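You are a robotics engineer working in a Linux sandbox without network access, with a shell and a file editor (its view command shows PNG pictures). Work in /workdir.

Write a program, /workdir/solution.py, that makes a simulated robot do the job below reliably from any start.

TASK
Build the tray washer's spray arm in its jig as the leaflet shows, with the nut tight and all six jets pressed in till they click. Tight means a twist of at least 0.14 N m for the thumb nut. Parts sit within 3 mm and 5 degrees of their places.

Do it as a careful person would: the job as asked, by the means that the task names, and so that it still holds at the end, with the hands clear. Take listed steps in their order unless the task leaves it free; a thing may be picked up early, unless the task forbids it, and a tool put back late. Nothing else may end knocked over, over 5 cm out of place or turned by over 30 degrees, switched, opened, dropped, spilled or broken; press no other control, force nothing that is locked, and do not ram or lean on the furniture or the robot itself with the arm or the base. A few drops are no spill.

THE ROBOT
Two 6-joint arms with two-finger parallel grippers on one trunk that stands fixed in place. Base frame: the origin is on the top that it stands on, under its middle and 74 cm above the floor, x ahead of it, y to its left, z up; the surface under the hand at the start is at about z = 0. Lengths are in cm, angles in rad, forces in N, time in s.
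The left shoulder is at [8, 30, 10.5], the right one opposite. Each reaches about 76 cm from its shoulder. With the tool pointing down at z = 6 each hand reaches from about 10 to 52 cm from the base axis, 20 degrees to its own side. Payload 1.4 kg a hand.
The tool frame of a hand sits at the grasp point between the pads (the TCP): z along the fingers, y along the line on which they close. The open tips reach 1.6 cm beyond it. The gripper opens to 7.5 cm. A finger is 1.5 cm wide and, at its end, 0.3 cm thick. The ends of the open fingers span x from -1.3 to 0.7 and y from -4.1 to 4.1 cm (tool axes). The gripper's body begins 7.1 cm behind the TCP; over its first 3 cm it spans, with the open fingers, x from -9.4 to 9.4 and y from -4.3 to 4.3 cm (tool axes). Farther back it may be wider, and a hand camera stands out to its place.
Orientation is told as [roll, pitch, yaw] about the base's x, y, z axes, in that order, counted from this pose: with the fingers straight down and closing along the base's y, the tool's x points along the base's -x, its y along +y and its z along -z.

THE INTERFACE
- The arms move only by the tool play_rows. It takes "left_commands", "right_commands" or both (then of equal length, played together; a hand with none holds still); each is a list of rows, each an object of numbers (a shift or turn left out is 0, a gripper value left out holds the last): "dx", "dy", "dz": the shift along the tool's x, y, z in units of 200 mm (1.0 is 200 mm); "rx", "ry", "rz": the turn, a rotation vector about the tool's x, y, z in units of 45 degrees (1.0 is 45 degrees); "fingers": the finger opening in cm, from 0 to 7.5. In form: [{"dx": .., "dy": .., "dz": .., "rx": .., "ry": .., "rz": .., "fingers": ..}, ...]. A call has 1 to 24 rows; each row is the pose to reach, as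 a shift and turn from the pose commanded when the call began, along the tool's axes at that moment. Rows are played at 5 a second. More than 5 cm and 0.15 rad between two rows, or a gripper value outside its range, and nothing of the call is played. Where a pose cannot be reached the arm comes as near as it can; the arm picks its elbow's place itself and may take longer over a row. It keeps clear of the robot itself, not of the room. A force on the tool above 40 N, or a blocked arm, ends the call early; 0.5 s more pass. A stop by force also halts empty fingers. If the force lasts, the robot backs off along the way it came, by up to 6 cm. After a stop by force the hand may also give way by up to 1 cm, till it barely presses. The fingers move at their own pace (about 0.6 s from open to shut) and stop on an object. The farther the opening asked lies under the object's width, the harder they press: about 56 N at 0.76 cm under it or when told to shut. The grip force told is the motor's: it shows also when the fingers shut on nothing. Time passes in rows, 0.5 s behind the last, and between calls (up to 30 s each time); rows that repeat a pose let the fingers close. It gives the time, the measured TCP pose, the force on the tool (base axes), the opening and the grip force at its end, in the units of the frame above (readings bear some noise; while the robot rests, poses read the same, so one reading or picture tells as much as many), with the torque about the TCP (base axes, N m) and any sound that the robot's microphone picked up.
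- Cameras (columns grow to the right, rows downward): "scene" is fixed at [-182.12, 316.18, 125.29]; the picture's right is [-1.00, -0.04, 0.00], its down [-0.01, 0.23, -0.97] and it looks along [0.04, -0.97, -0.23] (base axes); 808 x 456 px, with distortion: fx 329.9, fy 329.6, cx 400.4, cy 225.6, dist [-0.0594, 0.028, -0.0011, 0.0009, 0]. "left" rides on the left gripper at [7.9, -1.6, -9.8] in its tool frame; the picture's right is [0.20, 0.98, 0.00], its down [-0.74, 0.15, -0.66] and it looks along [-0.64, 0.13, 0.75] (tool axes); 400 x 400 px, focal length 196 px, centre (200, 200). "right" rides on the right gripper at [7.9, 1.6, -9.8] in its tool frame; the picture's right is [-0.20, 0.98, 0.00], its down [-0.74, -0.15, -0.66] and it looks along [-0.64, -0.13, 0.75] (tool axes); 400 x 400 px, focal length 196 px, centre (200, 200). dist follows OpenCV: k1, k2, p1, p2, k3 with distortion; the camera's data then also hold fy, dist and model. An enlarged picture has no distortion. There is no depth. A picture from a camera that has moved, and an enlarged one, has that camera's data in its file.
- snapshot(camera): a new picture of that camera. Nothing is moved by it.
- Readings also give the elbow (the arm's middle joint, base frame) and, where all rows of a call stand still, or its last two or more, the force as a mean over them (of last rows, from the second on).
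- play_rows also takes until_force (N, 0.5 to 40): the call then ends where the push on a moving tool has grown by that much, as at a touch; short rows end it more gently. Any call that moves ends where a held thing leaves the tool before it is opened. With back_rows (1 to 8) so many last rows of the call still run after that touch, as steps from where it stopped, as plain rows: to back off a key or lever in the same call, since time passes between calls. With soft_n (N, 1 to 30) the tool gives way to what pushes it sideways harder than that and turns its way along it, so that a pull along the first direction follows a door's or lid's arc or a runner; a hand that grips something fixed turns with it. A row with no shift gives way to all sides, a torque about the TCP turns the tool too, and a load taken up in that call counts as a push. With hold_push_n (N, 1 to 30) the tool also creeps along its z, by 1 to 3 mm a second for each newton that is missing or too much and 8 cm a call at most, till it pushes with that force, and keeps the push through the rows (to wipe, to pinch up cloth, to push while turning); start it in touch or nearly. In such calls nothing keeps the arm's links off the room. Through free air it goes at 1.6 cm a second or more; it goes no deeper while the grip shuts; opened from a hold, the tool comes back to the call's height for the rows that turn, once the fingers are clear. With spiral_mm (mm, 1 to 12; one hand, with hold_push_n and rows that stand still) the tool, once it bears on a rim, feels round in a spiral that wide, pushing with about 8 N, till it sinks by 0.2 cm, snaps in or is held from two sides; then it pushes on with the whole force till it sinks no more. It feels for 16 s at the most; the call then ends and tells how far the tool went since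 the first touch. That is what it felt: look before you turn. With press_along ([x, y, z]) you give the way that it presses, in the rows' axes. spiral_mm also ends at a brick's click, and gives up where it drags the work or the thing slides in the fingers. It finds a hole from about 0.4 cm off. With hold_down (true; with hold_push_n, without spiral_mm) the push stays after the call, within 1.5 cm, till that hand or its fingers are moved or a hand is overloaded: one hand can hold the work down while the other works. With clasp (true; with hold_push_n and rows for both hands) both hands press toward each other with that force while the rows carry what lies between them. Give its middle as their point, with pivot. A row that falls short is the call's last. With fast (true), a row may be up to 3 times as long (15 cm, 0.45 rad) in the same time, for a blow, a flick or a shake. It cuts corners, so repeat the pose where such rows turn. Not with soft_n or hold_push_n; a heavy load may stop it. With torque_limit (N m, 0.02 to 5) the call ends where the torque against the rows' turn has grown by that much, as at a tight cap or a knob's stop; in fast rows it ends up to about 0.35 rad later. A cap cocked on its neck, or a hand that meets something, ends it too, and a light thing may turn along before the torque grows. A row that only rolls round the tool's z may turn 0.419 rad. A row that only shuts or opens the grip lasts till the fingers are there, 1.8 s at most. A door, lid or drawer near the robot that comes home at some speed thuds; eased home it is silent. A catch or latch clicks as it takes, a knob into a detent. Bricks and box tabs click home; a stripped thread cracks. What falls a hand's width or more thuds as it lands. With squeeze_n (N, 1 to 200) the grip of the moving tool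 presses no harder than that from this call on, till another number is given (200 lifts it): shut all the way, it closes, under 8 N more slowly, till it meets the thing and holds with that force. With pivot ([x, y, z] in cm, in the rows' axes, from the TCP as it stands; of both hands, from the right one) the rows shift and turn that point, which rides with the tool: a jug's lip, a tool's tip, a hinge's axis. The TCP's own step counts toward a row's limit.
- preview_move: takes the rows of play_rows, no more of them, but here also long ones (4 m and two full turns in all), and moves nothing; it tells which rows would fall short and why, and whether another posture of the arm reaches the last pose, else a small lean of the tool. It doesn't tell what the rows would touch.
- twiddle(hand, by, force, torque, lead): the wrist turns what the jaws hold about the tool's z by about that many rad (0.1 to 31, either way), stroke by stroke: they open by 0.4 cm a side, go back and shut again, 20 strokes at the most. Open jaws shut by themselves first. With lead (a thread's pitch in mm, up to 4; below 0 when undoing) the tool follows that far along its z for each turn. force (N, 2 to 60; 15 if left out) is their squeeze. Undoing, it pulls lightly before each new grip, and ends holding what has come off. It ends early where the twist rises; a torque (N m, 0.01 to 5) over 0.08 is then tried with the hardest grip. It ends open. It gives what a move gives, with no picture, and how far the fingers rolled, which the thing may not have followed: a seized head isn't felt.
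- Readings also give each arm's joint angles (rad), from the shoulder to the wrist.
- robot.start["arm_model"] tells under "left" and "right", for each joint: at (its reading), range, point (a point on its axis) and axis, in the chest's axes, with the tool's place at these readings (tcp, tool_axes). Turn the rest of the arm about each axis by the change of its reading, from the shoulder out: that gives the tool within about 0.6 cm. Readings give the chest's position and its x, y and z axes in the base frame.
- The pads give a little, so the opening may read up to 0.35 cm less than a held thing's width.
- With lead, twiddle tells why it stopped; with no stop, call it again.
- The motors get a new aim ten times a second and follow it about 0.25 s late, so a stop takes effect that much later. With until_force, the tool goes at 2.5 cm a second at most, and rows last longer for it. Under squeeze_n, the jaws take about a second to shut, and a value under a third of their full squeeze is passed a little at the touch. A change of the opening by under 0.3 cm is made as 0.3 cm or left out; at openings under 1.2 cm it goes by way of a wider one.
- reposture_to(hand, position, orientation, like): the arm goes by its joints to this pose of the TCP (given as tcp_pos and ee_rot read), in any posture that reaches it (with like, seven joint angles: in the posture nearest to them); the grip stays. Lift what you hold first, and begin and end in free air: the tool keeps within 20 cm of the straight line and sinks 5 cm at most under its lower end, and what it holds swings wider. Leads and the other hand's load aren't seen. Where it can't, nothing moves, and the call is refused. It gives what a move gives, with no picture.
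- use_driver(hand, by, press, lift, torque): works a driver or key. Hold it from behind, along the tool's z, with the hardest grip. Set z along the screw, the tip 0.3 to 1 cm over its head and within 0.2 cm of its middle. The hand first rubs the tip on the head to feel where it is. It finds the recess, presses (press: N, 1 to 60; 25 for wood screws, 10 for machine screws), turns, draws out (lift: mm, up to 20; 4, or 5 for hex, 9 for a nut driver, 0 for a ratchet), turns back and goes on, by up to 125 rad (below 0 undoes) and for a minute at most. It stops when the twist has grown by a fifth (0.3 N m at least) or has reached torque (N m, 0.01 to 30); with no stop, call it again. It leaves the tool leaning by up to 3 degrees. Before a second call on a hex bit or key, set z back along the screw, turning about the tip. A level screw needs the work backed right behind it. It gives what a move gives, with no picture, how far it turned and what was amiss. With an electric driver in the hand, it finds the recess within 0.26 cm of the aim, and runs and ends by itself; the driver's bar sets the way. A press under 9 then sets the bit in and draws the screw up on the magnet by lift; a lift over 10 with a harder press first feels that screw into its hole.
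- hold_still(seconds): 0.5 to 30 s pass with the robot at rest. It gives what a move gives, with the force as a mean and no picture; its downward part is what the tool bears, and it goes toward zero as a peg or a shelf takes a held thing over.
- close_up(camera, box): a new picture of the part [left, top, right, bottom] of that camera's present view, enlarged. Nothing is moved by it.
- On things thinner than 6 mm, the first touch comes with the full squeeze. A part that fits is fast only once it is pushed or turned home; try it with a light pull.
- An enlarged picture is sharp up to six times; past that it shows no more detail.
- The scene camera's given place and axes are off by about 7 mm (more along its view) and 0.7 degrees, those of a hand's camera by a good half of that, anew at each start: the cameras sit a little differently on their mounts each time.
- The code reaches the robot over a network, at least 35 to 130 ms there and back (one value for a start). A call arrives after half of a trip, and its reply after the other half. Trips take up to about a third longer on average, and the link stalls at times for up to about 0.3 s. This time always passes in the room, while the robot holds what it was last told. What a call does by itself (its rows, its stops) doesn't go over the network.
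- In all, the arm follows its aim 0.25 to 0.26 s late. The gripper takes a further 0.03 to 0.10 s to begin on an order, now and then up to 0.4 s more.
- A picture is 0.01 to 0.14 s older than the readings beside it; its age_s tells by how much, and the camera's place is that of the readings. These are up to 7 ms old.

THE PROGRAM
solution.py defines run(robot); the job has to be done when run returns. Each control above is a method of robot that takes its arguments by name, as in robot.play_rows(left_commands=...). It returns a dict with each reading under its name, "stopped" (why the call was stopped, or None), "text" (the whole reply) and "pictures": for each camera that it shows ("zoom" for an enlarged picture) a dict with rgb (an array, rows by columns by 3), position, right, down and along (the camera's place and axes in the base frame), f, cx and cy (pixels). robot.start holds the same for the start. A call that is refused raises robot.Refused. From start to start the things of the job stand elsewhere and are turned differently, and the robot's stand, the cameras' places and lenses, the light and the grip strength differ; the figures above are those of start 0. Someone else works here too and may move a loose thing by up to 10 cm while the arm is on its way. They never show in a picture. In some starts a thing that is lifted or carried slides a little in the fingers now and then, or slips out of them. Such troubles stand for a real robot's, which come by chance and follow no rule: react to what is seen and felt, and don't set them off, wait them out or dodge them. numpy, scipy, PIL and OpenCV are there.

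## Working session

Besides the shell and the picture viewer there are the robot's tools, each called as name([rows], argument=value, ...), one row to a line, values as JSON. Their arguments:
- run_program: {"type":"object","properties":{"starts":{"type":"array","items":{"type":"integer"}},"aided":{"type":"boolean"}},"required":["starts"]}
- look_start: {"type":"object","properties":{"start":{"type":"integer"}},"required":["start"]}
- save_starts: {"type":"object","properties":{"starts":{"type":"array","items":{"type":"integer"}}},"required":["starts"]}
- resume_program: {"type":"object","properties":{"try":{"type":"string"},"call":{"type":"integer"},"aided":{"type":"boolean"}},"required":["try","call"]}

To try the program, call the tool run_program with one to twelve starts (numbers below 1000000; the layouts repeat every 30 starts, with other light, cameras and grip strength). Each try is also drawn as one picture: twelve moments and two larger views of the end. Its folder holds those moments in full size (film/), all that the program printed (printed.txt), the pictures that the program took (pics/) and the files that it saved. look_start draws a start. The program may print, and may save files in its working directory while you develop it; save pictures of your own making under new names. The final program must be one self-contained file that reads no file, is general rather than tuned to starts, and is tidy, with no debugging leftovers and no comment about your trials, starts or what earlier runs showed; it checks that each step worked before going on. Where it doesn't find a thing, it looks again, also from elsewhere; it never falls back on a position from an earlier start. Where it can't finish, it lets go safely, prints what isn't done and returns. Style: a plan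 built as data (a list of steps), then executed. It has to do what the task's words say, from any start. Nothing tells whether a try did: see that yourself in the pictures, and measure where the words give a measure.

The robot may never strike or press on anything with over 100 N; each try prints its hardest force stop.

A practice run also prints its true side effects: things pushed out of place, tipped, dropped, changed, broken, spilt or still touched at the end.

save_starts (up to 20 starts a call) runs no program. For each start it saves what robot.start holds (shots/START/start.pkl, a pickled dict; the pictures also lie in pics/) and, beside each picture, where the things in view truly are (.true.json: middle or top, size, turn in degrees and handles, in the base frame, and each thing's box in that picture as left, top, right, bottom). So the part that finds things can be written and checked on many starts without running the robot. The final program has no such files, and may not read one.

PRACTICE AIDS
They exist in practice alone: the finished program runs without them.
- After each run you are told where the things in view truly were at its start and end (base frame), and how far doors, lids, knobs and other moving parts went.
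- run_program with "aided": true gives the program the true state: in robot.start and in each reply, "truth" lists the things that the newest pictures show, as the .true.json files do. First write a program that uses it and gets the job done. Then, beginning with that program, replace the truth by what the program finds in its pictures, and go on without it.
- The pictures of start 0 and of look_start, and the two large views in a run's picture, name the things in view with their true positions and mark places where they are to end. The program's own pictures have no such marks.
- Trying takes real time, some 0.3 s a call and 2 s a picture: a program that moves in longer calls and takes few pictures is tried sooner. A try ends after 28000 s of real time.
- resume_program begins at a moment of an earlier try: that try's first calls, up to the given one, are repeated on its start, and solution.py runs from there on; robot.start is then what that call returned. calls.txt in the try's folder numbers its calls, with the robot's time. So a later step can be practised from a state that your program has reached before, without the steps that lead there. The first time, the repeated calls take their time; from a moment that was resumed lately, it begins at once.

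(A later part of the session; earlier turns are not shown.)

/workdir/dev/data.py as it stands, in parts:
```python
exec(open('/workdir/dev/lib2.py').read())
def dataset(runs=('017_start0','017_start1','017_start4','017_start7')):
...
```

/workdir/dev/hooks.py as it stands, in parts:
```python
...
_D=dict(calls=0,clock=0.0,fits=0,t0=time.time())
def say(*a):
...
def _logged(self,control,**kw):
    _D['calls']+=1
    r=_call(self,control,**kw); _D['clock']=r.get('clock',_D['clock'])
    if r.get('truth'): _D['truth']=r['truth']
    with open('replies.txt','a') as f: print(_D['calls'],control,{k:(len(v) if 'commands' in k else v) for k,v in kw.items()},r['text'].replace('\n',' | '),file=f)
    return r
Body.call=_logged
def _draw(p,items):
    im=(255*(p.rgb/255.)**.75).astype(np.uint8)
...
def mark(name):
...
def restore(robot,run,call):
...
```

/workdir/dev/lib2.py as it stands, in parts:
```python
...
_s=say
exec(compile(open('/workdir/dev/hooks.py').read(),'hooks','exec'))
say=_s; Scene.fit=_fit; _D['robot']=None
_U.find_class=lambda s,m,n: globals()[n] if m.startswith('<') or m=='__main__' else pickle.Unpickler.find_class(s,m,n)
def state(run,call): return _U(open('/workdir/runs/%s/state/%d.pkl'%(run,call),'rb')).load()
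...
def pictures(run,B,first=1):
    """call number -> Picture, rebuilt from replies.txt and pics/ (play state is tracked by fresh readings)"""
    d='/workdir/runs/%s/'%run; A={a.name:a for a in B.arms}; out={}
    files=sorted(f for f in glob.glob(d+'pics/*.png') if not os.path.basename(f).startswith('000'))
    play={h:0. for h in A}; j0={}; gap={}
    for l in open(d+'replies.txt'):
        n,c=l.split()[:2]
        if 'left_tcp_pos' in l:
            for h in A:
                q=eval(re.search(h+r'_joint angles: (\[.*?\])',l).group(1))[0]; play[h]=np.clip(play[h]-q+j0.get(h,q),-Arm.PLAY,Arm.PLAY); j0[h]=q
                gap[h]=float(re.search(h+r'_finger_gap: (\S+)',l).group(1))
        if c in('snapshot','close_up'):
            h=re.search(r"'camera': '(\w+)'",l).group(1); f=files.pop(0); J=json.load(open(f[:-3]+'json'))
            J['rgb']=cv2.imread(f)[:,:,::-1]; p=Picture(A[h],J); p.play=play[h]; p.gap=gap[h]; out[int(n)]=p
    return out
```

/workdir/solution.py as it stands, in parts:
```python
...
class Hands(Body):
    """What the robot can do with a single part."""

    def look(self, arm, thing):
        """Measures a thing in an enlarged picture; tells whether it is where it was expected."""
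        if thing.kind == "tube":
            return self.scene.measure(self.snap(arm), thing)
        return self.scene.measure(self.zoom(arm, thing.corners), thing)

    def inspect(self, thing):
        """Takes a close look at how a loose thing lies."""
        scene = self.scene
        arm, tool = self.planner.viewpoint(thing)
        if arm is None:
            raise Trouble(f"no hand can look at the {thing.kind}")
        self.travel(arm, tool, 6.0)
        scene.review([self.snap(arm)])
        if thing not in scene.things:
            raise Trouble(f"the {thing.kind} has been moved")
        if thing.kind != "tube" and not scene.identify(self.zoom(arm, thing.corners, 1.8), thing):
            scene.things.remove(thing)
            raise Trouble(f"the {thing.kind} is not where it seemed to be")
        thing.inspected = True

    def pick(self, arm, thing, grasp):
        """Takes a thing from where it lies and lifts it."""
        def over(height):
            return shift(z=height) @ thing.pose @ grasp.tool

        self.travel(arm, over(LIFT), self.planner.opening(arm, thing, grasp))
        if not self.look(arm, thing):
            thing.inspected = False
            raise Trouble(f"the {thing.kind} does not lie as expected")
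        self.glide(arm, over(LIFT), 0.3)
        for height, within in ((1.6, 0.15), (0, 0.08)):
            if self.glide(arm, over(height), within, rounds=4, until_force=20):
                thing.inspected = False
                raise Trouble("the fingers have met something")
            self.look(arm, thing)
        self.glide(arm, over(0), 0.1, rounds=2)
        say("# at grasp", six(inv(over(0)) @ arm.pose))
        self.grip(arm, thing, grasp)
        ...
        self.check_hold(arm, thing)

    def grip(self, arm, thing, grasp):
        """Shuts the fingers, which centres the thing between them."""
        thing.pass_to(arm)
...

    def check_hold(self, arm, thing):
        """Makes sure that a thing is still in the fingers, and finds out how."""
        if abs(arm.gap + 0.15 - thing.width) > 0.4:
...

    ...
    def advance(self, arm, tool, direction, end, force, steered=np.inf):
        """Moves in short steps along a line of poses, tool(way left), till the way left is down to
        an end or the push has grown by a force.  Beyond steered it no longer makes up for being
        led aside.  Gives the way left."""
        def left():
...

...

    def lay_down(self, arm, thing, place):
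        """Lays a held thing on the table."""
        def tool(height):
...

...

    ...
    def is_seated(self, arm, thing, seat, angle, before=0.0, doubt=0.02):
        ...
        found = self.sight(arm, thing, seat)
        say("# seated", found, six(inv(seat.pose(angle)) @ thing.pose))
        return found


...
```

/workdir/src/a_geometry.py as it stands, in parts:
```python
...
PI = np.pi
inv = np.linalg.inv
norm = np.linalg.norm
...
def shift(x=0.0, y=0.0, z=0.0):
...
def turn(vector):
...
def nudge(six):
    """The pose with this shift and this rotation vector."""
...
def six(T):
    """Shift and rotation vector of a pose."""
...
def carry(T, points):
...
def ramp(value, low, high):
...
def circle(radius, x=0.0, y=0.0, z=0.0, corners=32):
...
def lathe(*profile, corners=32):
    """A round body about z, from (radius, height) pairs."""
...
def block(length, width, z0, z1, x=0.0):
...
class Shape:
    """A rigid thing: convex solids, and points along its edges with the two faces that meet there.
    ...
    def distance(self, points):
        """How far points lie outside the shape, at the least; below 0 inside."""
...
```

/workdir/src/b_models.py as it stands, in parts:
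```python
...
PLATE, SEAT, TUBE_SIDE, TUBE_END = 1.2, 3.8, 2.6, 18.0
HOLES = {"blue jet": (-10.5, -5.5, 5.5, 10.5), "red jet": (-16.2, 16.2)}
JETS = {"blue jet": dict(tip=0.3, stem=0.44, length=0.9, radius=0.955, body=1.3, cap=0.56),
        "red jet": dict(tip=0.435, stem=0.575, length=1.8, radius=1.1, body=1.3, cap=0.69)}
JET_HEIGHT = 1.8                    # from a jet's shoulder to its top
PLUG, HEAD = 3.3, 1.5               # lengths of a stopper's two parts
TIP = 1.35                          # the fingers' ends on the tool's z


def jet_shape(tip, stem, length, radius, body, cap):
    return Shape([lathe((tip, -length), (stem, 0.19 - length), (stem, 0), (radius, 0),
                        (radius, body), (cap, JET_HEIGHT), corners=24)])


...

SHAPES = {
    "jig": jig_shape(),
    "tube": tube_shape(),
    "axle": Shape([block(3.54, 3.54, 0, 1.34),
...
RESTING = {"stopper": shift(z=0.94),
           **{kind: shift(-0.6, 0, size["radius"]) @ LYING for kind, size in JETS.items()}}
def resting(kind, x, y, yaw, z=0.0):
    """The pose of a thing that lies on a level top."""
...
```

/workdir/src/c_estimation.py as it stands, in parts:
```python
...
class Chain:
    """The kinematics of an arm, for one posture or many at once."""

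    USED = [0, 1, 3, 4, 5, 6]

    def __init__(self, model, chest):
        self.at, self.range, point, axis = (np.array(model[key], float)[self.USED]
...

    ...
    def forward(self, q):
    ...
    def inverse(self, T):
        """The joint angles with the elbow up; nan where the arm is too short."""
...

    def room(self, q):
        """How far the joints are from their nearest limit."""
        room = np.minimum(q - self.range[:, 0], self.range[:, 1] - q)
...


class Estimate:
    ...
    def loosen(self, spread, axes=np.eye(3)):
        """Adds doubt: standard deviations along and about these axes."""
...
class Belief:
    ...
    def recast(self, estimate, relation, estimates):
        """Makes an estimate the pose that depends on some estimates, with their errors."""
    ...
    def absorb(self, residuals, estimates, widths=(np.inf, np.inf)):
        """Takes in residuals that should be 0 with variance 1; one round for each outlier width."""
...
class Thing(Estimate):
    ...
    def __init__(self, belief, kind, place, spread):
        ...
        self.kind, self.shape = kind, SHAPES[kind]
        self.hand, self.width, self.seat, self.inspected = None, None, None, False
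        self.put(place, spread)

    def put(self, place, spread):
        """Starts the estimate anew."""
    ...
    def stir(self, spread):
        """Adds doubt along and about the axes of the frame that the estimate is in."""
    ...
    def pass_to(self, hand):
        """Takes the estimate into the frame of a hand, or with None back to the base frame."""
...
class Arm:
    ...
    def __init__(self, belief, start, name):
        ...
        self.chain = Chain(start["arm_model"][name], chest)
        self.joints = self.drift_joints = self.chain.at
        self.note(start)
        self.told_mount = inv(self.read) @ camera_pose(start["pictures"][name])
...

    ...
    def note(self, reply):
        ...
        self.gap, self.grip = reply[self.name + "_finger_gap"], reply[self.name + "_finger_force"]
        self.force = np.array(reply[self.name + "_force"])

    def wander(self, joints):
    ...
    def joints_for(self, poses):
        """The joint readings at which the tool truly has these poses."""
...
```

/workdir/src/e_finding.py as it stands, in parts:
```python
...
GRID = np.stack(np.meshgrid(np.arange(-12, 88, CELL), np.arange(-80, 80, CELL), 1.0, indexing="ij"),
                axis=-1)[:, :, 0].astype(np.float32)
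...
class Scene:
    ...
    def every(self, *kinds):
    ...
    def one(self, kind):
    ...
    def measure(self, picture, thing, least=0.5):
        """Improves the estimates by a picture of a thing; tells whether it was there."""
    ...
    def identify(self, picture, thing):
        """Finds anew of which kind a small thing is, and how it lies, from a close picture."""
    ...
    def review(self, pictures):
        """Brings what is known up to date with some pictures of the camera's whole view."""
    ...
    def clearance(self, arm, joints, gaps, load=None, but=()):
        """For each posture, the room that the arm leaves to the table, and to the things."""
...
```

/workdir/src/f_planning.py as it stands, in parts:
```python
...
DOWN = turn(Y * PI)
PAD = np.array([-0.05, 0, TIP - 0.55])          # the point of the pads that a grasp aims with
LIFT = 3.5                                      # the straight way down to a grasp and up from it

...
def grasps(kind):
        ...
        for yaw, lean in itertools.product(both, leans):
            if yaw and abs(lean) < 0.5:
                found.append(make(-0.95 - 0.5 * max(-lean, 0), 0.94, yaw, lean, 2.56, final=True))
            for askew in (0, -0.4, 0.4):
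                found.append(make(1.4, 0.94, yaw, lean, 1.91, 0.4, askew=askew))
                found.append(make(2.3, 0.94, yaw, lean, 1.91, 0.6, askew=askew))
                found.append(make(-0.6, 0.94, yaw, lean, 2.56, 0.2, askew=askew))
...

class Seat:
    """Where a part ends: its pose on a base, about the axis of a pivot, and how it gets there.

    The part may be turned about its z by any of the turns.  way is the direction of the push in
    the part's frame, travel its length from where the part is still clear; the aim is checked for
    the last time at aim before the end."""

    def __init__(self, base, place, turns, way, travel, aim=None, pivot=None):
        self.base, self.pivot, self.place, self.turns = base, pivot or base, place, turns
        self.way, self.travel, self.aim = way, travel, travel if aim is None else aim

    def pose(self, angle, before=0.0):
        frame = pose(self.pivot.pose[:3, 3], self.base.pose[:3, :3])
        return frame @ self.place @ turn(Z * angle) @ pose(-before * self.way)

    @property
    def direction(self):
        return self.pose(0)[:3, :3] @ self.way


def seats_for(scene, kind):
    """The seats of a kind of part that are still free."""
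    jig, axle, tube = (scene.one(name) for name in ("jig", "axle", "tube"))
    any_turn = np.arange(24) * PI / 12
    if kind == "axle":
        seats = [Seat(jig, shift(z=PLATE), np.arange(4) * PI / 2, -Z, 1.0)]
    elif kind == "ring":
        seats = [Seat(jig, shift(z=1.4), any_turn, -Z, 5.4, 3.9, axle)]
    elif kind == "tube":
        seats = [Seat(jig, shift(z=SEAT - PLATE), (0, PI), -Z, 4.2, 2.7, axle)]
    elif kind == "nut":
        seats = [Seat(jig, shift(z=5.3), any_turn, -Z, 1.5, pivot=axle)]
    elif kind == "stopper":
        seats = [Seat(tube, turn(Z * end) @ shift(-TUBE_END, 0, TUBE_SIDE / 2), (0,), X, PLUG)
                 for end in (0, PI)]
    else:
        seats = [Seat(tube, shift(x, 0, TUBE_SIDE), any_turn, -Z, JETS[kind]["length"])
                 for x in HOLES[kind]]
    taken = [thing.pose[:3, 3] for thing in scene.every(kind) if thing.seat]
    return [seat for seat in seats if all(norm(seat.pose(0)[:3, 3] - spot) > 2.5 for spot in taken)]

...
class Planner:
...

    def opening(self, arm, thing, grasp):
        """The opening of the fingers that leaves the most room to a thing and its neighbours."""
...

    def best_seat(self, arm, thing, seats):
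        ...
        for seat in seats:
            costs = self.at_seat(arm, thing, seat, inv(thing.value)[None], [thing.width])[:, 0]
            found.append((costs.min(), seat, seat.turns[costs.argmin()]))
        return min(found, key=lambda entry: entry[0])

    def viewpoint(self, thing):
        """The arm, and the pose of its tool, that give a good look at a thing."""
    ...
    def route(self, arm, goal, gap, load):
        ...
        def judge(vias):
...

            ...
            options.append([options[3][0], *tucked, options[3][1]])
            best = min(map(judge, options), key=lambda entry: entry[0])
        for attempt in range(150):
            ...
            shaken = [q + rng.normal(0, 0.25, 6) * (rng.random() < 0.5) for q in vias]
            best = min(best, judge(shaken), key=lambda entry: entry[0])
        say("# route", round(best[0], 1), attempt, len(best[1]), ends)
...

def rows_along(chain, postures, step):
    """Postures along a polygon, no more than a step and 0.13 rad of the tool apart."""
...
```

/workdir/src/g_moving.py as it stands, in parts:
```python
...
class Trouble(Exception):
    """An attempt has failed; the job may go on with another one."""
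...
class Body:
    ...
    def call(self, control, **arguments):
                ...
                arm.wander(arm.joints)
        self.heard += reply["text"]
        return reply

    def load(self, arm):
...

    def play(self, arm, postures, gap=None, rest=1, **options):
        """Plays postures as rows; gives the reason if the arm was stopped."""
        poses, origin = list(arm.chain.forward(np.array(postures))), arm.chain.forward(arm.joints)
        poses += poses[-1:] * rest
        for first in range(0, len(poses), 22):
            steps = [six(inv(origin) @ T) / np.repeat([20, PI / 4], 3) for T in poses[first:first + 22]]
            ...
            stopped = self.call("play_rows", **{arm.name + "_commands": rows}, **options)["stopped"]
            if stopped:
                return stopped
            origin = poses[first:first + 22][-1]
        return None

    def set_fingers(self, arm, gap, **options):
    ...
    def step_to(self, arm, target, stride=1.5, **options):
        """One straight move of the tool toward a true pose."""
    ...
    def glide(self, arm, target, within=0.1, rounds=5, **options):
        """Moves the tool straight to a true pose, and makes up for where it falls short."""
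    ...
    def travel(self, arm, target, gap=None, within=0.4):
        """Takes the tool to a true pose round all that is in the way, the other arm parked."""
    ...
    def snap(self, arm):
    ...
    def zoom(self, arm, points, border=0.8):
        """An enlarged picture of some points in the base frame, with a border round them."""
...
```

```bash
cd /workdir && python - <<'EOF'
p='dev/hooks.py'; s=open(p).read()
s=s.replace("""    if r.get('truth'): _D['truth']=r['truth']
""","""    if r.get('truth'): _D['truth']=r['truth']
    for h in ('left','right'):
        if h+'_commands' in kw:
            with open('moves.pkl','ab') as f: pickle.dump((_D['calls'],h,kw[h+'_commands'][-1],{k:r.get(k) for k in [h+'_'+x for x in ('tcp_pos','ee_rot','force','ft_torque','joint angles')]+['stopped']},len(kw)),f)
""")
open(p,'w').write(s)
EOF
cat > /tmp/x5.py <<'EOF'
def run(robot):
    try:
        B=restore(robot,'025_start0',565)
        arm=[a for a in B.arms if B.load(a)][0]; th=B.load(arm); seat=min(seats_for(B.scene,'stopper'),key=lambda s:norm(s.pose(0)[:3,3]-th.middle))
        def tool(b): return seat.pose(0,b)@inv(th.value)
        d=seat.direction; rng=np.random.default_rng(0)
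        def left(): return (tool(0)-arm.pose)[:3,3]@d
        for k in range(45):
            b=left(); s=B.step_to(arm,tool(b-(.5 if k<15 else 0))@nudge(rng.normal(0,1,6)*[.3,.3,.3,.02,.02,.03]*(k>15)))
    except Exception: print(traceback.format_exc()[-600:])
EOF
python dev/build.py /tmp/x5.py
cat > dev/stiff.py <<'EOF'
exec(open('/workdir/dev/lib2.py').read())
def moves(run):
    f=open('/workdir/runs/%s/moves.pkl'%run,'rb'); out=[]
    while 1:
        try: out.append(pickle.load(f))
        except EOFError: return out
def jac(ch,q):
    T=ch.forward(q); J=[]
    for j in range(6):
        U=ch.forward(q+1e-5*np.eye(6)[j]); J.append(np.r_[(U-T)[:3,3]/100,T[:3,:3]@six(inv(T)@U)[3:]]/1e-5)
    return np.array(J).T
if __name__=='__main__':
  B=state('025_start0',565)
  for run in sys.argv[1:]:
    for a in B.arms:
        h=a.name; ch=a.chain; M=[m for m in moves(run) if m[1]==h]
        if len(M)<10: continue
        for i,m in enumerate(M):
            if m[3]['stopped'] or m[4]>2: M=M[:i]; break
        if len(M)<10: continue
        def read(r):
            ro,p,y=r[h+'_ee_rot']; return pose(r[h+'_tcp_pos'])@turn(Z*y)@turn(Y*p)@turn(X*ro)@turn(Y*PI)
        q=np.array([ch.inverse(read(m[3])) for m in M]); tau=np.array([-jac(ch,x).T@np.r_[m[3][h+'_force'],m[3][h+'_ft_torque']] for x,m in zip(q,M)])
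        steps=[np.eye(4)]
        for m in M[1:]: steps.append(steps[-1]@nudge(np.array([m[2][k] for k in ('dx','dy','dz','rx','ry','rz')])*np.repeat([20,PI/4],3)))
        from scipy.optimize import least_squares
        def res(p): return np.nan_to_num((ch.inverse(read(M[0][3])@nudge(p[:6])@np.array(steps))-q-tau*p[6:12]-p[12:])*100).ravel()
        s=least_squares(res,np.r_[np.zeros(6),np.full(6,.02),np.zeros(6)],loss='soft_l1',f_scale=.3)
        print(run,h,len(M),'K',1/s.x[6:12],'rms mrad',10*res(s.x).reshape(-1,6).std(0),'tau sd',tau.std(0))
EOF
```

```text
1834 lines
```

resume_program(try="025_start0", call=565)

```text
start 0: the program ran to its end; ended at 751 s after 45 calls; force stops 0; side effects: spray end1 is still touched; picture: runs/030_start0/film.png
truly, at the start (base frame, cm): spray tube middle [11.8, 1.8, 1.3], turned 87.0 degrees; end stopper middle [51.2, 44.3, 1.0], turned 132.0 degrees; end stopper middle [38.3, -16.0, 1.0], turned 174.0 degrees; thumb nut middle [44.9, -27.0, 0.8], turned 40.0 degrees; blue jet middle [38.9, 29.6, 1.0], turned -179.0 degrees; blue jet middle [35.2, 45.2, 1.0], turned -163.0 degrees; blue jet middle [34.9, 39.1, 1.0], turned -56.0 degrees; red jet middle [45.9, 37.0, 1.1], turned -100.0 degrees; jet holder middle [27.5, 40.0, 1.2], turned -90.0 degrees; leaflet middle [59.7, -0.3, 13.3], turned -91.0 degrees
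truly, at the end (base frame, cm): spray tube middle [32.5, 8.8, 5.2], turned 90.0 degrees; end stopper middle [51.2, 44.3, 1.0], turned 132.0 degrees; end stopper middle [32.6, 26.9, 5.4], turned 91.0 degrees; blue jet middle [38.9, 29.6, 1.0], turned -179.0 degrees; blue jet middle [18.7, 44.3, 1.0], turned -99.0 degrees; red jet middle [16.6, 31.7, 1.1], turned 68.0 degrees; red jet middle [45.9, 37.0, 1.1], turned -100.0 degrees; jet holder middle [27.5, 40.0, 1.2], turned -90.0 degrees; leaflet middle [59.7, -0.3, 13.3], turned -91.0 degrees
```

```bash
cd /workdir && python dev/stiff.py 030_start0
```

```text
030_start0 left 45 K [   89.99 -2032.74   123.72  -103.23    10.13    23.55] rms mrad [ 3.63  6.25  4.97 11.06 15.55  7.14] tau sd [0.94 0.35 0.72 0.39 0.58 0.09]
```

```bash
cd /workdir && cat > /tmp/t2.py <<'EOF'
__name__='x'
exec(open('/workdir/dev/stiff.py').read())
__name__='__main__'
B=state('025_start0',565); a=B.arms[0]; h='left'; ch=a.chain; M=moves('030_start0')
def read(r):
    ro,p,y=r[h+'_ee_rot']; return pose(r[h+'_tcp_pos'])@turn(Z*y)@turn(Y*p)@turn(X*ro)@turn(Y*PI)
R=[read(m[3]) for m in M]; q=ch.inverse(np.array(R)); tau=np.array([-jac(ch,x).T@np.r_[m[3][h+'_force'],m[3][h+'_ft_torque']] for x,m in zip(q,M)])
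for mode in (0,1):
    C=[R[0]]
    for m,r in zip(M[1:],R):
        s=np.array([m[2][k] for k in ('dx','dy','dz','rx','ry','rz')])*np.repeat([20,PI/4],3)
        c=C[-1]
        C.append(c@nudge(s) if mode==0 else pose(c[:3,3]+r[:3,:3]@s[:3],turn(r[:3,:3]@s[3:])[:3,:3]@c[:3,:3]))
    L=ch.inverse(np.array(C))-q
    print(mode,[ (round(1/np.polyfit(tau[:,j],L[:,j],1)[0],1), round(np.corrcoef(tau[:,j],L[:,j])[0,1],2)) for j in range(6)])
    if mode==0:
        for k in range(0,45,3): print(k,L[k]*100,tau[k])
EOF
python /tmp/t2.py
```

```text
0 [(np.float64(87.0), np.float64(0.95)), (np.float64(1011.9), np.float64(0.06)), (np.float64(138.9), np.float64(0.75)), (np.float64(-93.5), np.float64(-0.33)), (np.float64(10.2), np.float64(0.97)), (np.float64(23.6), np.float64(0.46))]
0 [0. 0. 0. 0. 0. 0.] [ 0.04 -0.1   0.14  0.2  -0.07 -0.04]
3 [ 0.91  0.82 -0.17  0.66 -4.66  1.15] [ 0.94  0.2   0.4   0.1  -0.58  0.07]
6 [  2.19   1.69  -0.12   0.74 -10.93   1.29] [ 1.86  0.4   0.6   0.09 -1.12  0.11]
9 [  3.91   1.44   0.42   0.76 -16.48   1.6 ] [ 3.15  0.56  0.42 -0.15 -1.78  0.15]
12 [  4.65   1.2    0.62   1.3  -22.04   1.63] [ 3.98  0.57  1.35  0.57 -2.32  0.02]
15 [  4.17   1.11   0.29   2.03 -24.17   0.99] [ 3.17  0.43  0.73  0.22 -2.17  0.08]
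18 [  2.97   0.17   0.77   1.01 -21.73   1.83] [ 3.14  0.17  0.82  0.58 -2.22  0.11]
21 [  3.21   1.23  -0.98   2.65 -20.65  -0.2 ] [ 2.47 -0.19 -0.29 -0.07 -1.9   0.07]
24 [  3.02   1.06  -1.53   4.6  -16.53   0.04] [ 1.7  -0.92 -1.51 -0.39 -1.68  0.2 ]
27 [  2.49   0.18   1.53  -0.85 -16.63   1.66] [ 2.38  0.92  1.44  0.4  -1.46  0.08]
30 [  3.26   1.67  -0.2   -0.2  -18.62   0.75] [ 2.68  0.39  0.48  0.07 -1.73  0.03]
33 [  3.29   1.16  -0.63   1.41 -17.31   0.38] [ 2.35  0.02 -0.4  -0.39 -1.71  0.09]
36 [  2.68  -0.03   0.83   0.58 -18.54   4.34] [ 2.52  0.44  1.6   0.84 -1.83  0.22]
39 [  2.2   -0.47  -1.13  -0.09 -14.15   1.98] [ 2.05 -0.23  0.37  0.58 -1.39  0.1 ]
42 [  3.84   0.79   0.05  -0.9  -15.73   1.25] [ 3.14  0.5   0.78  0.13 -1.8   0.03]
1 [(np.float64(78.5), np.float64(0.93)), (np.float64(602.3), np.float64(0.07)), (np.float64(125.4), np.float64(0.57)), (np.float64(-75.7), np.float64(-0.35)), (np.float64(10.2), np.float64(0.96)), (np.float64(18.5), np.float64(0.59))]
```

```bash
cd /workdir
python - <<'EOF'
def sub(p,a,b,n=1):
    s=open(p).read(); assert s.count(a)>=1,(p,a); open(p,'w').write(s.replace(a,b))
p='src/b_models.py'
sub(p,'''    return Shape([lathe((tip, -length), (stem, 0.19 - length), (stem, 0), (radius, 0),
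                        (radius, body), (cap, JET_HEIGHT), corners=24)])''','''    return Shape([lathe((tip, -length), (stem, 0.19 - length), (stem, 0), (radius, 0),
                        (radius, body), (cap, JET_HEIGHT), corners=24)],
                 [(circle(0.21, z=JET_HEIGHT, corners=12), Z)])''')
sub(p,'''TIP = 1.35                          # the fingers' ends on the tool's z
''','''TIP = 1.35                          # the fingers' ends on the tool's z
PAD = np.array([-0.05, 0, TIP - 0.55])          # the point of the pads that a grasp aims with
''')
sub(p,'''
SHAPES = {
''','''SITE = Shape([block(43, 8.6, -1, 9)], step=4.0)     # the room that the work in the jig takes

SHAPES = {
''')
p='src/c_estimation.py'
sub(p,'''    USED = [0, 1, 3, 4, 5, 6]
''','''    USED = [0, 1, 3, 4, 5, 6]
    STIFFNESS = np.array([8000, 8000, 8000, 1000, 1000, 1000])      # of the motors, in N cm / rad
''')
sub(p,'''    def room(self, q):
        """How far the joints''','''    def lead(self, q, force):
        """How far the motors' aims must lead the joints for the pads to push with a force."""
        tools = self.forward(q[..., None, :] + 1e-4 * np.eye(7, 6, -1))
        work = (tools @ np.r_[PAD, 1])[..., :3] @ force
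        return (work[..., 1:] - work[..., :1]) / 1e-4 / self.STIFFNESS

    def room(self, q):
        """How far the joints''')
sub(p,'''        self.hand, self.width, self.seat, self.inspected = None, None, None, False
''','''        self.hand, self.grasp, self.seat = None, None, None
        self.inspected, self.attempts = False, 0
''')
sub(p,'''        self.joints = self.drift_joints = self.chain.at
''','''        self.joints = self.aim = self.drift_joints = self.chain.at
        self.way_out = None         # a free pose to go back to while the hand is close to things
''')
sub(p,'''        self.force = np.array(reply[self.name + "_force"])
''','''        self.force, self.torque = (np.array(reply[self.name + key]) for key in ("_force", "_ft_torque"))
''')
p='src/f_planning.py'
s=open(p).read()
a=s.index('class Seat:'); b=s.index('    def opening(')
s=s[:a]+'''class Seat:
    """Where a part ends: its pose on a base, about the axis of a pivot, and how it gets there.

    The part may be turned about its z by any of the turns, and goes in along way, a direction in
    its frame.  clear, mouth and stop are lengths before the end: there it is free of everything,
    there it has to be in line, and there a light push ends.  A firm fit goes on under a hard push."""

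    def __init__(self, base, place, turns, way, clear, mouth=None, stop=0.0, pivot=None, firm=False):
        self.base, self.pivot, self.place, self.turns = base, pivot or base, place, turns
        self.way, self.clear, self.mouth, self.stop = way, clear, mouth or clear, stop
        self.firm = firm

    def pose(self, angle, before=0.0):
        frame = pose(self.pivot.pose[:3, 3], self.base.pose[:3, :3])
        return frame @ self.place @ turn(Z * angle) @ pose(-before * self.way)

    @property
    def direction(self):
        return self.pose(0)[:3, :3] @ self.way

    @property
    def things(self):
        return list(dict.fromkeys([self.base, self.pivot]))


def seats_for(scene, kind):
    """The seats of a kind of part that are still free."""
    jig, axle, tube = (scene.one(name) for name in ("jig", "axle", "tube"))
    any_turn = np.arange(24) * PI / 12
    if kind == "axle":
        seats = [Seat(jig, shift(z=PLATE), np.arange(4) * PI / 2, -Z, 1.0)]
    elif kind == "ring":
        seats = [Seat(jig, shift(z=1.4), any_turn, -Z, 5.4, 3.9, pivot=axle)]
    elif kind == "tube":
        seats = [Seat(jig, shift(z=SEAT - PLATE), (0, PI), -Z, 4.2, 2.7, pivot=axle)]
    elif kind == "nut":
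        seats = [Seat(jig, shift(z=5.3), any_turn, -Z, 1.5, stop=0.75, pivot=axle)]
    elif kind == "stopper":
        seats = [Seat(tube, turn(Z * end) @ shift(-TUBE_END, 0, TUBE_SIDE / 2), (0,), X, PLUG,
                      stop=PLUG - 0.5, firm=True) for end in (0, PI)]
    else:
        length = JETS[kind]["length"]
        seats = [Seat(tube, shift(x, 0, TUBE_SIDE), any_turn, -Z, length, stop=length - 0.7, firm=True)
                 for x in HOLES[kind]]
    taken = [thing.pose[:3, 3] for thing in scene.every(kind) if thing.seat]
    return [seat for seat in seats if all(norm(seat.pose(0)[:3, 3] - spot) > 2.5 for spot in taken)]


Move = collections.namedtuple("Move", "cost arm grasp spot")
NO_MOVE = Move(np.inf, None, None, None)


def cheapest(entries):
    return min(entries, key=lambda entry: entry[0])


class Planner:
    """Chooses the hand and the grasp for a part, and where to lay it down if none leads home."""

    def __init__(self, scene):
        self.scene = scene

    def rate(self, arm, tools, gaps, retreat, but, quick=False, push=None):
        """The cost of bringing the tool to each pose from that pose plus a retreat; inf if it fails."""
        away = tools.copy()
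        away[:, :3, 3] += retreat
        joints, joints_away = arm.joints_for(tools), arm.joints_for(away)
        room = np.minimum(arm.chain.room(joints), arm.chain.room(joints_away))
        if push is not None:
            room = np.minimum(room, arm.chain.room(joints + arm.chain.lead(joints, push)) + 0.1)
        costs = np.where(room > 0.04, 2 * ramp(room, 0.35, 0) ** 2, np.inf)
        chosen = np.flatnonzero(np.isfinite(costs) & (not quick))
        for some in np.array_split(chosen, 1 + len(chosen) // 200) if len(chosen) else ():
            gap = np.broadcast_to(gaps, len(tools))[some]
            checks = [(joints, gap + 0.8), (joints, gap), ((joints + joints_away) / 2, gap + 0.8),
                      (joints_away, gap + 0.8)]
            table, things = np.min([self.scene.clearance(arm, q[some], g, but=but)
                                    for q, g in checks], axis=0)
            costs[some] += np.where((table > 0.1) & (things > 0.03),
                                    3 * ramp(things, 0.7, 0) ** 2, np.inf)
        return costs

    def at_places(self, arm, thing, places, chosen, after=False, quick=False):
        """The costs of taking or laying down a thing, for each of the places and grasps."""
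        tools = places[:, None] @ np.array([g.held if after else g.tool for g in chosen])
        gaps = np.tile([g.width for g in chosen], len(places))
        costs = self.rate(arm, tools.reshape(-1, 4, 4), gaps, LIFT * Z, [thing], quick)
        return costs.reshape(len(places), -1)

    def at_seat(self, arm, thing, seat, holds, widths):
        """The costs of fitting a thing, for each of the seat's turns and each hold."""
        tools = np.array([seat.pose(angle) for angle in seat.turns])[:, None] @ holds
        costs = self.rate(arm, tools.reshape(-1, 4, 4), np.tile(widths, len(tools)),
                          -seat.direction * (seat.clear + 0.6), [thing],
                          push=28 * seat.direction if seat.firm else None)
        return costs.reshape(len(tools), -1)

    def free_spots(self, thing):
        """Places on the table to lay a thing down, and a cost for how crowded each is."""
        points = GRID[::7, ::7][cv2.erode(self.scene.table.astype(np.uint8),
                                          np.ones((31, 31)))[::7, ::7] > 0].astype(float)
        points = points[(points[:, 0] > 12) & (points[:, 0] < 52)]
        yaws = np.arange(12) * PI / 6 if thing.kind in RESTING or thing.kind == "tube" else [0]
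        places = np.array([resting(thing.kind, x, y, yaw) for x, y, _ in points for yaw in yaws])
        outline = thing.shape.points[::1 + len(thing.shape.points) // 25]
        outline = (outline @ places[:, :3, :3].transpose(0, 2, 1) + places[:, None, :3, 3])
        others = [(other.shape, other.pose) for other in self.scene.things if other is not thing]
        room = np.min([shape.distance(carry(inv(place), outline.reshape(-1, 3)))
                       for shape, place in others + [(SITE, self.scene.one("jig").pose)]], axis=0)
        room = room.reshape(len(places), -1).min(1)
        return places[room > 2], 1.5 * ramp(room[room > 2], 6, 2)

    def homeward(self, thing, seats):
        """For each arm, the cost of fitting a thing with each grasp; without seats, a guess."""
        table, home = grasps(thing.kind), {}
        final = np.flatnonzero([g.final for g in table])
        holds, widths = np.array([table[i].held for i in final]), [table[i].width for i in final]
        for arm in self.scene.arms:
            costs = [self.at_seat(arm, thing, seat, holds, widths).min(0) for seat in seats]
            home[arm] = np.full(len(table), np.inf)
            home[arm][final] = np.min(costs, axis=0) if seats else 0
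            home[arm] += [g.cost for g in table]
        return home

    def plan(self, thing, seats=()):
        """The best Move toward one of the seats; without seats, toward a free spot."""
        table, home = grasps(thing.kind), self.homeward(thing, seats)
        take = {arm: self.at_places(arm, thing, thing.pose[None], table)[0] for arm in home}
        direct = cheapest(Move((take[arm] + home[arm]).min(), arm,
                               table[(take[arm] + home[arm]).argmin()], None) for arm in home)
        say("# plan", thing.kind, thing.middle, "take", np.array([take[a].min() for a in home]), "home",
            np.array([home[a].min() for a in home]), "direct", direct.cost)
        if seats and direct.cost < 3.5:
            return direct
        ways = [(take[arm][i] + grasp.cost, arm, grasp) for arm in home for i, grasp in enumerate(table)]
        return cheapest([self.detour(thing, ways, home), direct if seats else NO_MOVE])

    def detour(self, thing, ways, home):
        """The best Move to a spot on the table, given the (cost, arm, grasp) of each way to hold a
        thing now, and the costs of the grasps at home."""
        places, crowding = self.free_spots(thing)
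        onward = [(home[arm][i], arm, grasp) for arm in home for i, grasp in enumerate(grasps(thing.kind))]

        def legs(options, some, after, quick):
            rows = [(np.full(len(some), np.inf), None, None)]
            for arm in self.scene.arms:
                chosen = sorted((way for way in options if way[1] is arm and np.isfinite(way[0])),
                                key=lambda way: way[0])[:16]
                if chosen:
                    there = self.at_places(arm, thing, places[some], [way[2] for way in chosen],
                                           after, quick)
                    rows += [(way[0] + there[:, k], *way[1:]) for k, way in enumerate(chosen)]
            costs = np.array([row[0] for row in rows])
            return costs.min(0), [rows[k][1:] for k in costs.argmin(0)]

        def totals(some, quick):
            (first, how), (second, _) = legs(ways, some, True, quick), legs(onward, some, False, quick)
            nearer = 20 + 0.2 * norm(places[some, :2, 3] - (25, 0), axis=1)
            way = 0.01 * norm(places[some, :3, 3] - thing.middle, axis=1)
            return first + np.minimum(second, nearer) + crowding[some] + way + 2, how

        rough, best = totals(np.arange(len(places)), True)[0], NO_MOVE
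        order = np.argsort(rough)[:min(240, np.isfinite(rough).sum())]
        for some in np.split(order, range(24, len(order), 24)) if len(order) else ():
            if rough[some[0]] > best.cost - 0.5:
                break
            costs, how = totals(some, False)
            k = costs.argmin()
            best = cheapest([best, Move(costs[k], *how[k], places[some[k]])])
        return best

    def stroke(self, nut, hold):
        """The arm that can turn the nut farthest in one stroke, and the turns of that stroke."""
        turns, found = -0.11 * np.arange(115), []
        tools = np.array([nut.seat.pose(angle) for angle in turns]) @ hold
        for arm in self.scene.arms:
            good = self.rate(arm, tools, 4.0, 2 * Z, [nut, *self.scene.every("tube")]) < 0.8
            for run in np.split(np.arange(len(turns)), np.flatnonzero(np.diff(good)) + 1):
                reach = norm((tools[0] - arm.foot)[:2, 3])
                found.append((abs(reach - 30) / 10 - len(run) * good[run[0]], arm, turns[run]))
        return cheapest(found)[1:]

'''+s[b:]
s=s.replace('''PAD = np.array([-0.05, 0, TIP - 0.55])          # the point of the pads that a grasp aims with
''','')
s=s.replace('''[thing.width])[:, 0]''','''[thing.grasp.width])[:, 0]''')
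s=s.replace('''        return min(found, key=lambda entry: entry[0])

    def viewpoint''','''        return cheapest(found)

    def viewpoint''')
s=s.replace('''            if yaw and abs(lean) < 0.5:
                found.append(make(-0.95 - 0.5 * max(-lean, 0), 0.94, yaw, lean, 2.56, final=True))
''','''            if yaw and abs(lean) < 0.5:
                found.append(make(-0.95 - 0.5 * max(-lean, 0), 0.94, yaw, lean, 2.56, final=True))
            if not yaw and lean < -0.5:
                found.append(make(-1.05, 0.94, yaw, lean, 2.56, final=True))
''')
s=s.replace("best = min(map(judge, options), key=lambda entry: entry[0])","best = cheapest(map(judge, options))").replace("best = min(best, judge(shaken), key=lambda entry: entry[0])","best = cheapest([best, judge(shaken)])")
open(p,'w').write(s)

p='src/g_moving.py'
sub(p,'''        self.heard += reply["text"]
''','''        self.heard += str(reply.get("heard", ""))
''')
sub(p,'''    def play(self, arm, postures, gap=None, rest=1, **options):
        """Plays postures as rows; gives the reason if the arm was stopped."""
        poses, origin = list(arm.chain.forward(np.array(postures))), arm.chain.forward(arm.joints)
        poses += poses[-1:] * rest
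''','''    def play(self, arm, postures, gap=None, rest=1, start=None, **options):
        """Moves the motors' aim as from a posture, the present one if none is given, through some
        others; gives the reason if the arm was stopped."""
        start = arm.joints if start is None else start
        poses, origin = list(arm.chain.forward(np.array(postures))), arm.chain.forward(start)
        poses += poses[-1:] * rest
        arm.aim = arm.aim + postures[-1] - start
''')
sub(p,'''            if stopped:
                return stopped
            origin = poses[first:first + 22][-1]
        return None
''','''            if stopped or "hold_push_n" in options:
                arm.aim = arm.joints + arm.chain.lead(arm.joints, -arm.force)
                return stopped
            origin = poses[first:first + 22][-1]
        return None

    def bear(self, arm, aim):
        """Sets the motors' aim, which leads the arm while it pushes."""
        return self.play(arm, rows_along(arm.chain, [arm.aim, aim], 2.0), start=arm.aim)

    def ease(self, arm):
        """Takes the push off the tool."""
        for _ in range(3):
            if abs((arm.aim - arm.joints) * Chain.STIFFNESS).max() > 70:
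                self.bear(arm, arm.joints)
''')
EOF
cat > src/h_handling.py <<'EOF'


# ------------------------------------------------------------------------------------------------
# Handling the parts
# ------------------------------------------------------------------------------------------------

FULL_GRIP = 200                     # lifts the limit on the squeeze
HARDEST_PUSH = 33
FLEX = 0.04                         # how far the readings run ahead of the pads, per newton
TWIST = 0.33                        # the nut's 0.14 N m, the wrist's friction, and a reserve


class Hands(Body):
    """What the robot can do with a single part."""

    def look(self, arm, thing):
        """Measures a thing in an enlarged picture; tells whether it is where it was expected."""
        picture = self.snap(arm) if thing.kind == "tube" else self.zoom(arm, thing.corners)
        return self.scene.measure(picture, thing, slack=SLID if thing.hand else NUDGED)

    def inspect(self, thing):
        """Takes a close look at how a loose thing lies."""
        scene = self.scene
        arm, tool = self.planner.viewpoint(thing)
        if arm is None:
            scene.things.remove(thing)
            raise Trouble(f"no hand can look at the {thing.kind}")
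        self.travel(arm, tool, 6.0)
        scene.review([self.snap(arm)])
        if thing not in scene.things:
            raise Trouble(f"the {thing.kind} has been moved")
        if not (self.look(arm, thing) if thing.kind == "tube"
                else scene.identify(self.zoom(arm, thing.corners, 1.8), thing)):
            scene.things.remove(thing)
            raise Trouble(f"the {thing.kind} is not where it seemed to be")
        thing.inspected = True

    def pick(self, arm, thing, grasp):
        """Takes a thing from where it lies and lifts it."""
        def over(height):
            return shift(z=height) @ thing.pose @ grasp.tool

        thing.inspected = False
        self.travel(arm, over(LIFT), self.planner.opening(arm, thing, grasp))
        arm.way_out = over(LIFT)
        for height, within in ((1.6, 0.15), (0, 0.08)):
            if not self.look(arm, thing):
                raise Trouble(f"the {thing.kind} does not lie as expected")
            if height:
                self.glide(arm, over(LIFT), 0.3)
            if self.glide(arm, over(height), within, rounds=4, until_force=20):
                raise Trouble("the fingers have met something")
        self.look(arm, thing)
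        self.glide(arm, over(0), 0.1, rounds=2)
        say("# at grasp", six(inv(over(0)) @ arm.pose))
        self.grip(arm, thing, grasp)
        self.withdraw(arm, LIFT * Z)
        self.check_hold(arm, thing)

    def grip(self, arm, thing, grasp):
        """Shuts the fingers, which centres the thing between them."""
        thing.pass_to(arm)
        thing.grasp = grasp
        self.set_fingers(arm, 0)
        say("# grip", thing.kind, arm.gap, grasp.width, six(thing.value @ grasp.held))
        if not self.holds(arm, thing):
            thing.pass_to(None)
            raise Trouble(f"the fingers have missed the {thing.kind}")
        thing.stir((0.04, 0.6, 0.04, 0.08, 0.03, 0.4))
        self.scene.belief.absorb(lambda: six(thing.value @ grasp.held)[1::2] / (0.03, 0.015, 0.015),
                                 [thing])

    @staticmethod
    def holds(arm, thing):
        return abs(arm.gap + 0.12 - thing.grasp.width) < 0.35

    def check_hold(self, arm, thing):
        """Makes sure that a thing is still in the fingers, and finds out how."""
        thing.stir(0.06 * SLID)
        if not (self.holds(arm, thing) and self.look(arm, thing)):
            raise Trouble(f"the {thing.kind} has slipped in the fingers")

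    def withdraw(self, arm, way):
        self.glide(arm, pose(way) @ arm.pose, 0.5, rounds=2)
        arm.way_out = None

    def let_go(self, arm, thing):
        """Opens the fingers a little."""
        self.ease(arm)
        thing.pass_to(None)
        self.set_fingers(arm, max(thing.grasp.width, arm.gap) + 0.8)

    def touch(self, arm, tool, direction, end, steered):
        """Moves in short steps along a line of poses, tool(way left), till the way left is down to
        an end or the tool bears on something.  Beyond steered it lets itself be led aside.  Gives
        the way left."""
        def left():
            return (tool(0) - arm.pose)[:3, 3] @ direction

        arm.aim, friction, lag = arm.joints, 1.0, 0.0
        while left() > end + 0.03 and lag < 2.4:
            before = left()
            step = min(before - end + 0.08, 0.3 if before > steered - 0.6 else 0.6)
            target = tool(before - step)
            if before < steered:
                target[:3, 3] = arm.pose[:3, 3] + step * direction
            stopped = self.step_to(arm, target)
            moved, push = before - left(), -arm.force @ direction
            lag = max(lag + step - moved, 0)
            say("#  touch left %.2f lag %.2f" % (left(), lag), six(inv(tool(left())) @ arm.pose),
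                arm.force)
            if stopped or (moved < step / 2 and push > friction + 4):
                break
            if moved > step / 2:
                friction = np.clip(push, 1, 4)
        return left()

    def feel_round(self, arm, direction):
        """Lets the tool seek the hole whose rim it bears on."""
        self.play(arm, [arm.joints], rest=2, hold_push_n=9, spiral_mm=4,
                  press_along=(arm.pose[:3, :3].T @ direction).tolist())

    def push(self, arm, tool, direction):
        """Pushes on along a line of poses, harder and harder, till the part snaps in or has slid
        to its end.  Gives the way left."""
        def left():
            return (tool(0) - arm.pose)[:3, 3] @ direction

        aside = pose((arm.pose - tool(left()))[:3, 3])
        force, sliding = max(-arm.force @ direction, 4), np.inf
        while force < HARDEST_PUSH and "snap" not in self.heard:
            before = left()
            if before < -0.4 - FLEX * force or (before < 0 and force > sliding + 7):
                break
            posture = arm.joints_for(aside @ tool(before - 0.15))
            stopped = self.bear(arm, posture + arm.chain.lead(posture, force * direction))
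            say("#  push %.0f left %.2f" % (force, left()), six(inv(aside @ tool(left())) @ arm.pose),
                arm.force, self.heard)
            if stopped:
                break
            if before - left() > 0.25:
                sliding = force
            else:
                force += 2
        self.ease(arm)
        return left()

    def lay_down(self, arm, thing, place):
        """Lays a held thing on the table."""
        def tool(height):
            return shift(z=height) @ place @ thing.grasp.held

        lower = max(-carry(tool(0) @ thing.value, thing.shape.corners)[:, 2].min(), 0)
        self.travel(arm, tool(LIFT + lower))
        arm.way_out = arm.pose
        self.glide(arm, tool(0.7 + lower), 0.2, rounds=2)
        self.touch(arm, tool, -Z, -0.4, 0.3)
        self.let_go(arm, thing)
        self.withdraw(arm, LIFT * Z)
        thing.put(place, (0.4, 0.4, 0.03, 0.01, 0.01, 0.1))
        thing.inspected = self.look(arm, thing)

    def sight(self, arm, thing, seat):
        """Measures a part and its seat in one picture; tells whether both were there."""
        reach = 6.2 if thing.kind in JETS else 2.2
        spots = [seat.pose(0, before)[:3, 3] + seat.base.pose[:3, :3] @ side
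                 for before in (0, seat.mouth) for side in (reach * X, -reach * X, 2.2 * Y, -2.2 * Y)]
        picture = self.zoom(arm, np.vstack(spots + [thing.pose[:3, 3]]), 0.3)
        found = [self.scene.measure(picture, other) for other in seat.things]
        return self.scene.measure(picture, thing, slack=SLID if thing.hand else None) and any(found)

    def line_up(self, arm, thing, seat, tool):
        """Brings a held part in line with its seat, just short of it."""
        for before in (0.9, 0.6, 0.4, 0.3, 0.3, 0.3):
            if not self.sight(arm, thing, seat) and before < 0.5:
                raise Trouble(f"the {thing.kind} and its seat do not show")
            miss = norm(np.cross((tool(0) - arm.pose)[:3, 3], seat.direction))
            say("# miss", miss)
            if before < 0.35 and miss < 0.07:
                break
            self.glide(arm, tool(seat.clear + before), 0.05, rounds=2)
        mark("aimed")

    def insert(self, arm, thing, seat, angle):
        """Brings a held part into its seat and lets it go; tells whether it is home."""
        def tool(before):
            return seat.pose(angle, before) @ inv(thing.value)

        direction, entered = seat.direction, min(seat.stop + 0.25, seat.mouth - 0.3)
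        self.travel(arm, tool(seat.clear + 1.3))
        arm.way_out = arm.pose
        self.check_hold(arm, thing)
        seat.base.stir(SHAKEN if seat.firm else 0.1 * SHAKEN)
        self.scene.review([self.snap(arm)])
        self.line_up(arm, thing, seat, tool)
        self.heard = ""
        end = seat.stop - 0.4
        left = self.touch(arm, tool, direction, end, seat.mouth - 0.1)
        if left > entered:
            self.feel_round(arm, direction)
            first, left = left, (tool(0) - arm.pose)[:3, 3] @ direction
            say("# felt", first, left, six(inv(tool(left)) @ arm.pose), arm.force)
            if left > entered + 0.15 and first - left < 0.4 and "snap" not in self.heard:
                raise Trouble(f"the {thing.kind} does not go in")
            if not seat.firm:
                self.ease(arm)
                left = self.touch(arm, tool, direction, end, np.inf)
        if seat.firm:
            left = self.push(arm, tool, direction)
        if left > (seat.mouth - 0.45 if seat.firm else entered) and "snap" not in self.heard:
            raise Trouble(f"the {thing.kind} is stuck before its seat")
        self.let_go(arm, thing)
        thing.seat, thing.angle, thing.clicked = seat, angle, "snap" in self.heard
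        self.withdraw(arm, 2.5 * Z)
        return self.is_home(arm, thing)

    def way_left(self, arm, thing, guess):
        """Measures how far before its end a part is in its seat; inf if it does not show there."""
        seat = thing.seat
        self.scene.belief.recast(thing, lambda: seat.pose(thing.angle, guess), seat.things)
        thing.loosen(np.r_[np.where(seat.way, 0.3, 0.05), 0.01, 0.01, 0.03 / thing.shape.radius])
        if not self.sight(arm, thing, seat):
            return np.inf
        say("# seated", six(inv(seat.pose(thing.angle)) @ thing.pose))
        return (seat.pose(thing.angle) - thing.pose)[:3, 3] @ seat.direction

    def screw(self, nut):
        """Turns the nut down its thread, stroke by stroke, till it is tight."""
        seat, hold = nut.seat, grasps("nut")[0].held
        arm, turns = self.planner.stroke(nut, hold)
        left = (seat.pose(0) - nut.pose)[:3, 3] @ seat.direction

        def tool(angle, above=0.0):
            return seat.pose(angle, max(left, 0) + above) @ hold

        def sweep(angles, **options):
            return self.play(arm, arm.joints_for(np.array([tool(a) for a in angles])), **options)

        self.travel(arm, tool(turns[0], 2.5), 4.4)
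        arm.way_out = arm.pose
        for _ in range(int(70 / (turns[0] - turns[-1]))):
            left = self.way_left(arm, nut, left)
            if left > 1.2:
                raise Trouble("the nut is not on its thread")
            self.glide(arm, tool(turns[0]), 0.1, rounds=3)
            self.set_fingers(arm, 0, squeeze_n=36)
            if left > 0.35:
                self.step_to(arm, shift(z=-0.45) @ arm.pose)
            stopped = sweep(turns[1:], torque_limit=0.2)
            angle = turns[np.argmin([norm(tool(a) - arm.pose) for a in turns])]
            say("# stroke", left, stopped, angle - turns[0], arm.torque, arm.force)
            tight = bool(stopped) and self.twist(arm, seat, angle - turns[-1])
            self.set_fingers(arm, 4.4, squeeze_n=FULL_GRIP)
            if tight:
                self.withdraw(arm, 2.5 * Z)
                return self.way_left(arm, nut, 0) < 0.25
            sweep(turns[turns >= angle][::-1])
            self.glide(arm, tool(turns[0]), 0.15, rounds=2)
        raise Trouble("the nut does not get tight")

    def twist(self, arm, seat, most):
        """Turns the nut on in small steps; tells whether it takes the twist for tight."""
        self.set_fingers(arm, 0, squeeze_n=FULL_GRIP)
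        axis = seat.pose(0)
        for _ in range(min(int(most / 0.04) + 3, 16)):
            say("#  twist", arm.torque)
            if arm.torque[2] > TWIST:
                return True
            self.step_to(arm, axis @ turn(-Z * 0.04) @ inv(axis) @ arm.pose)
        return False
EOF
```

```text
(no output)
```

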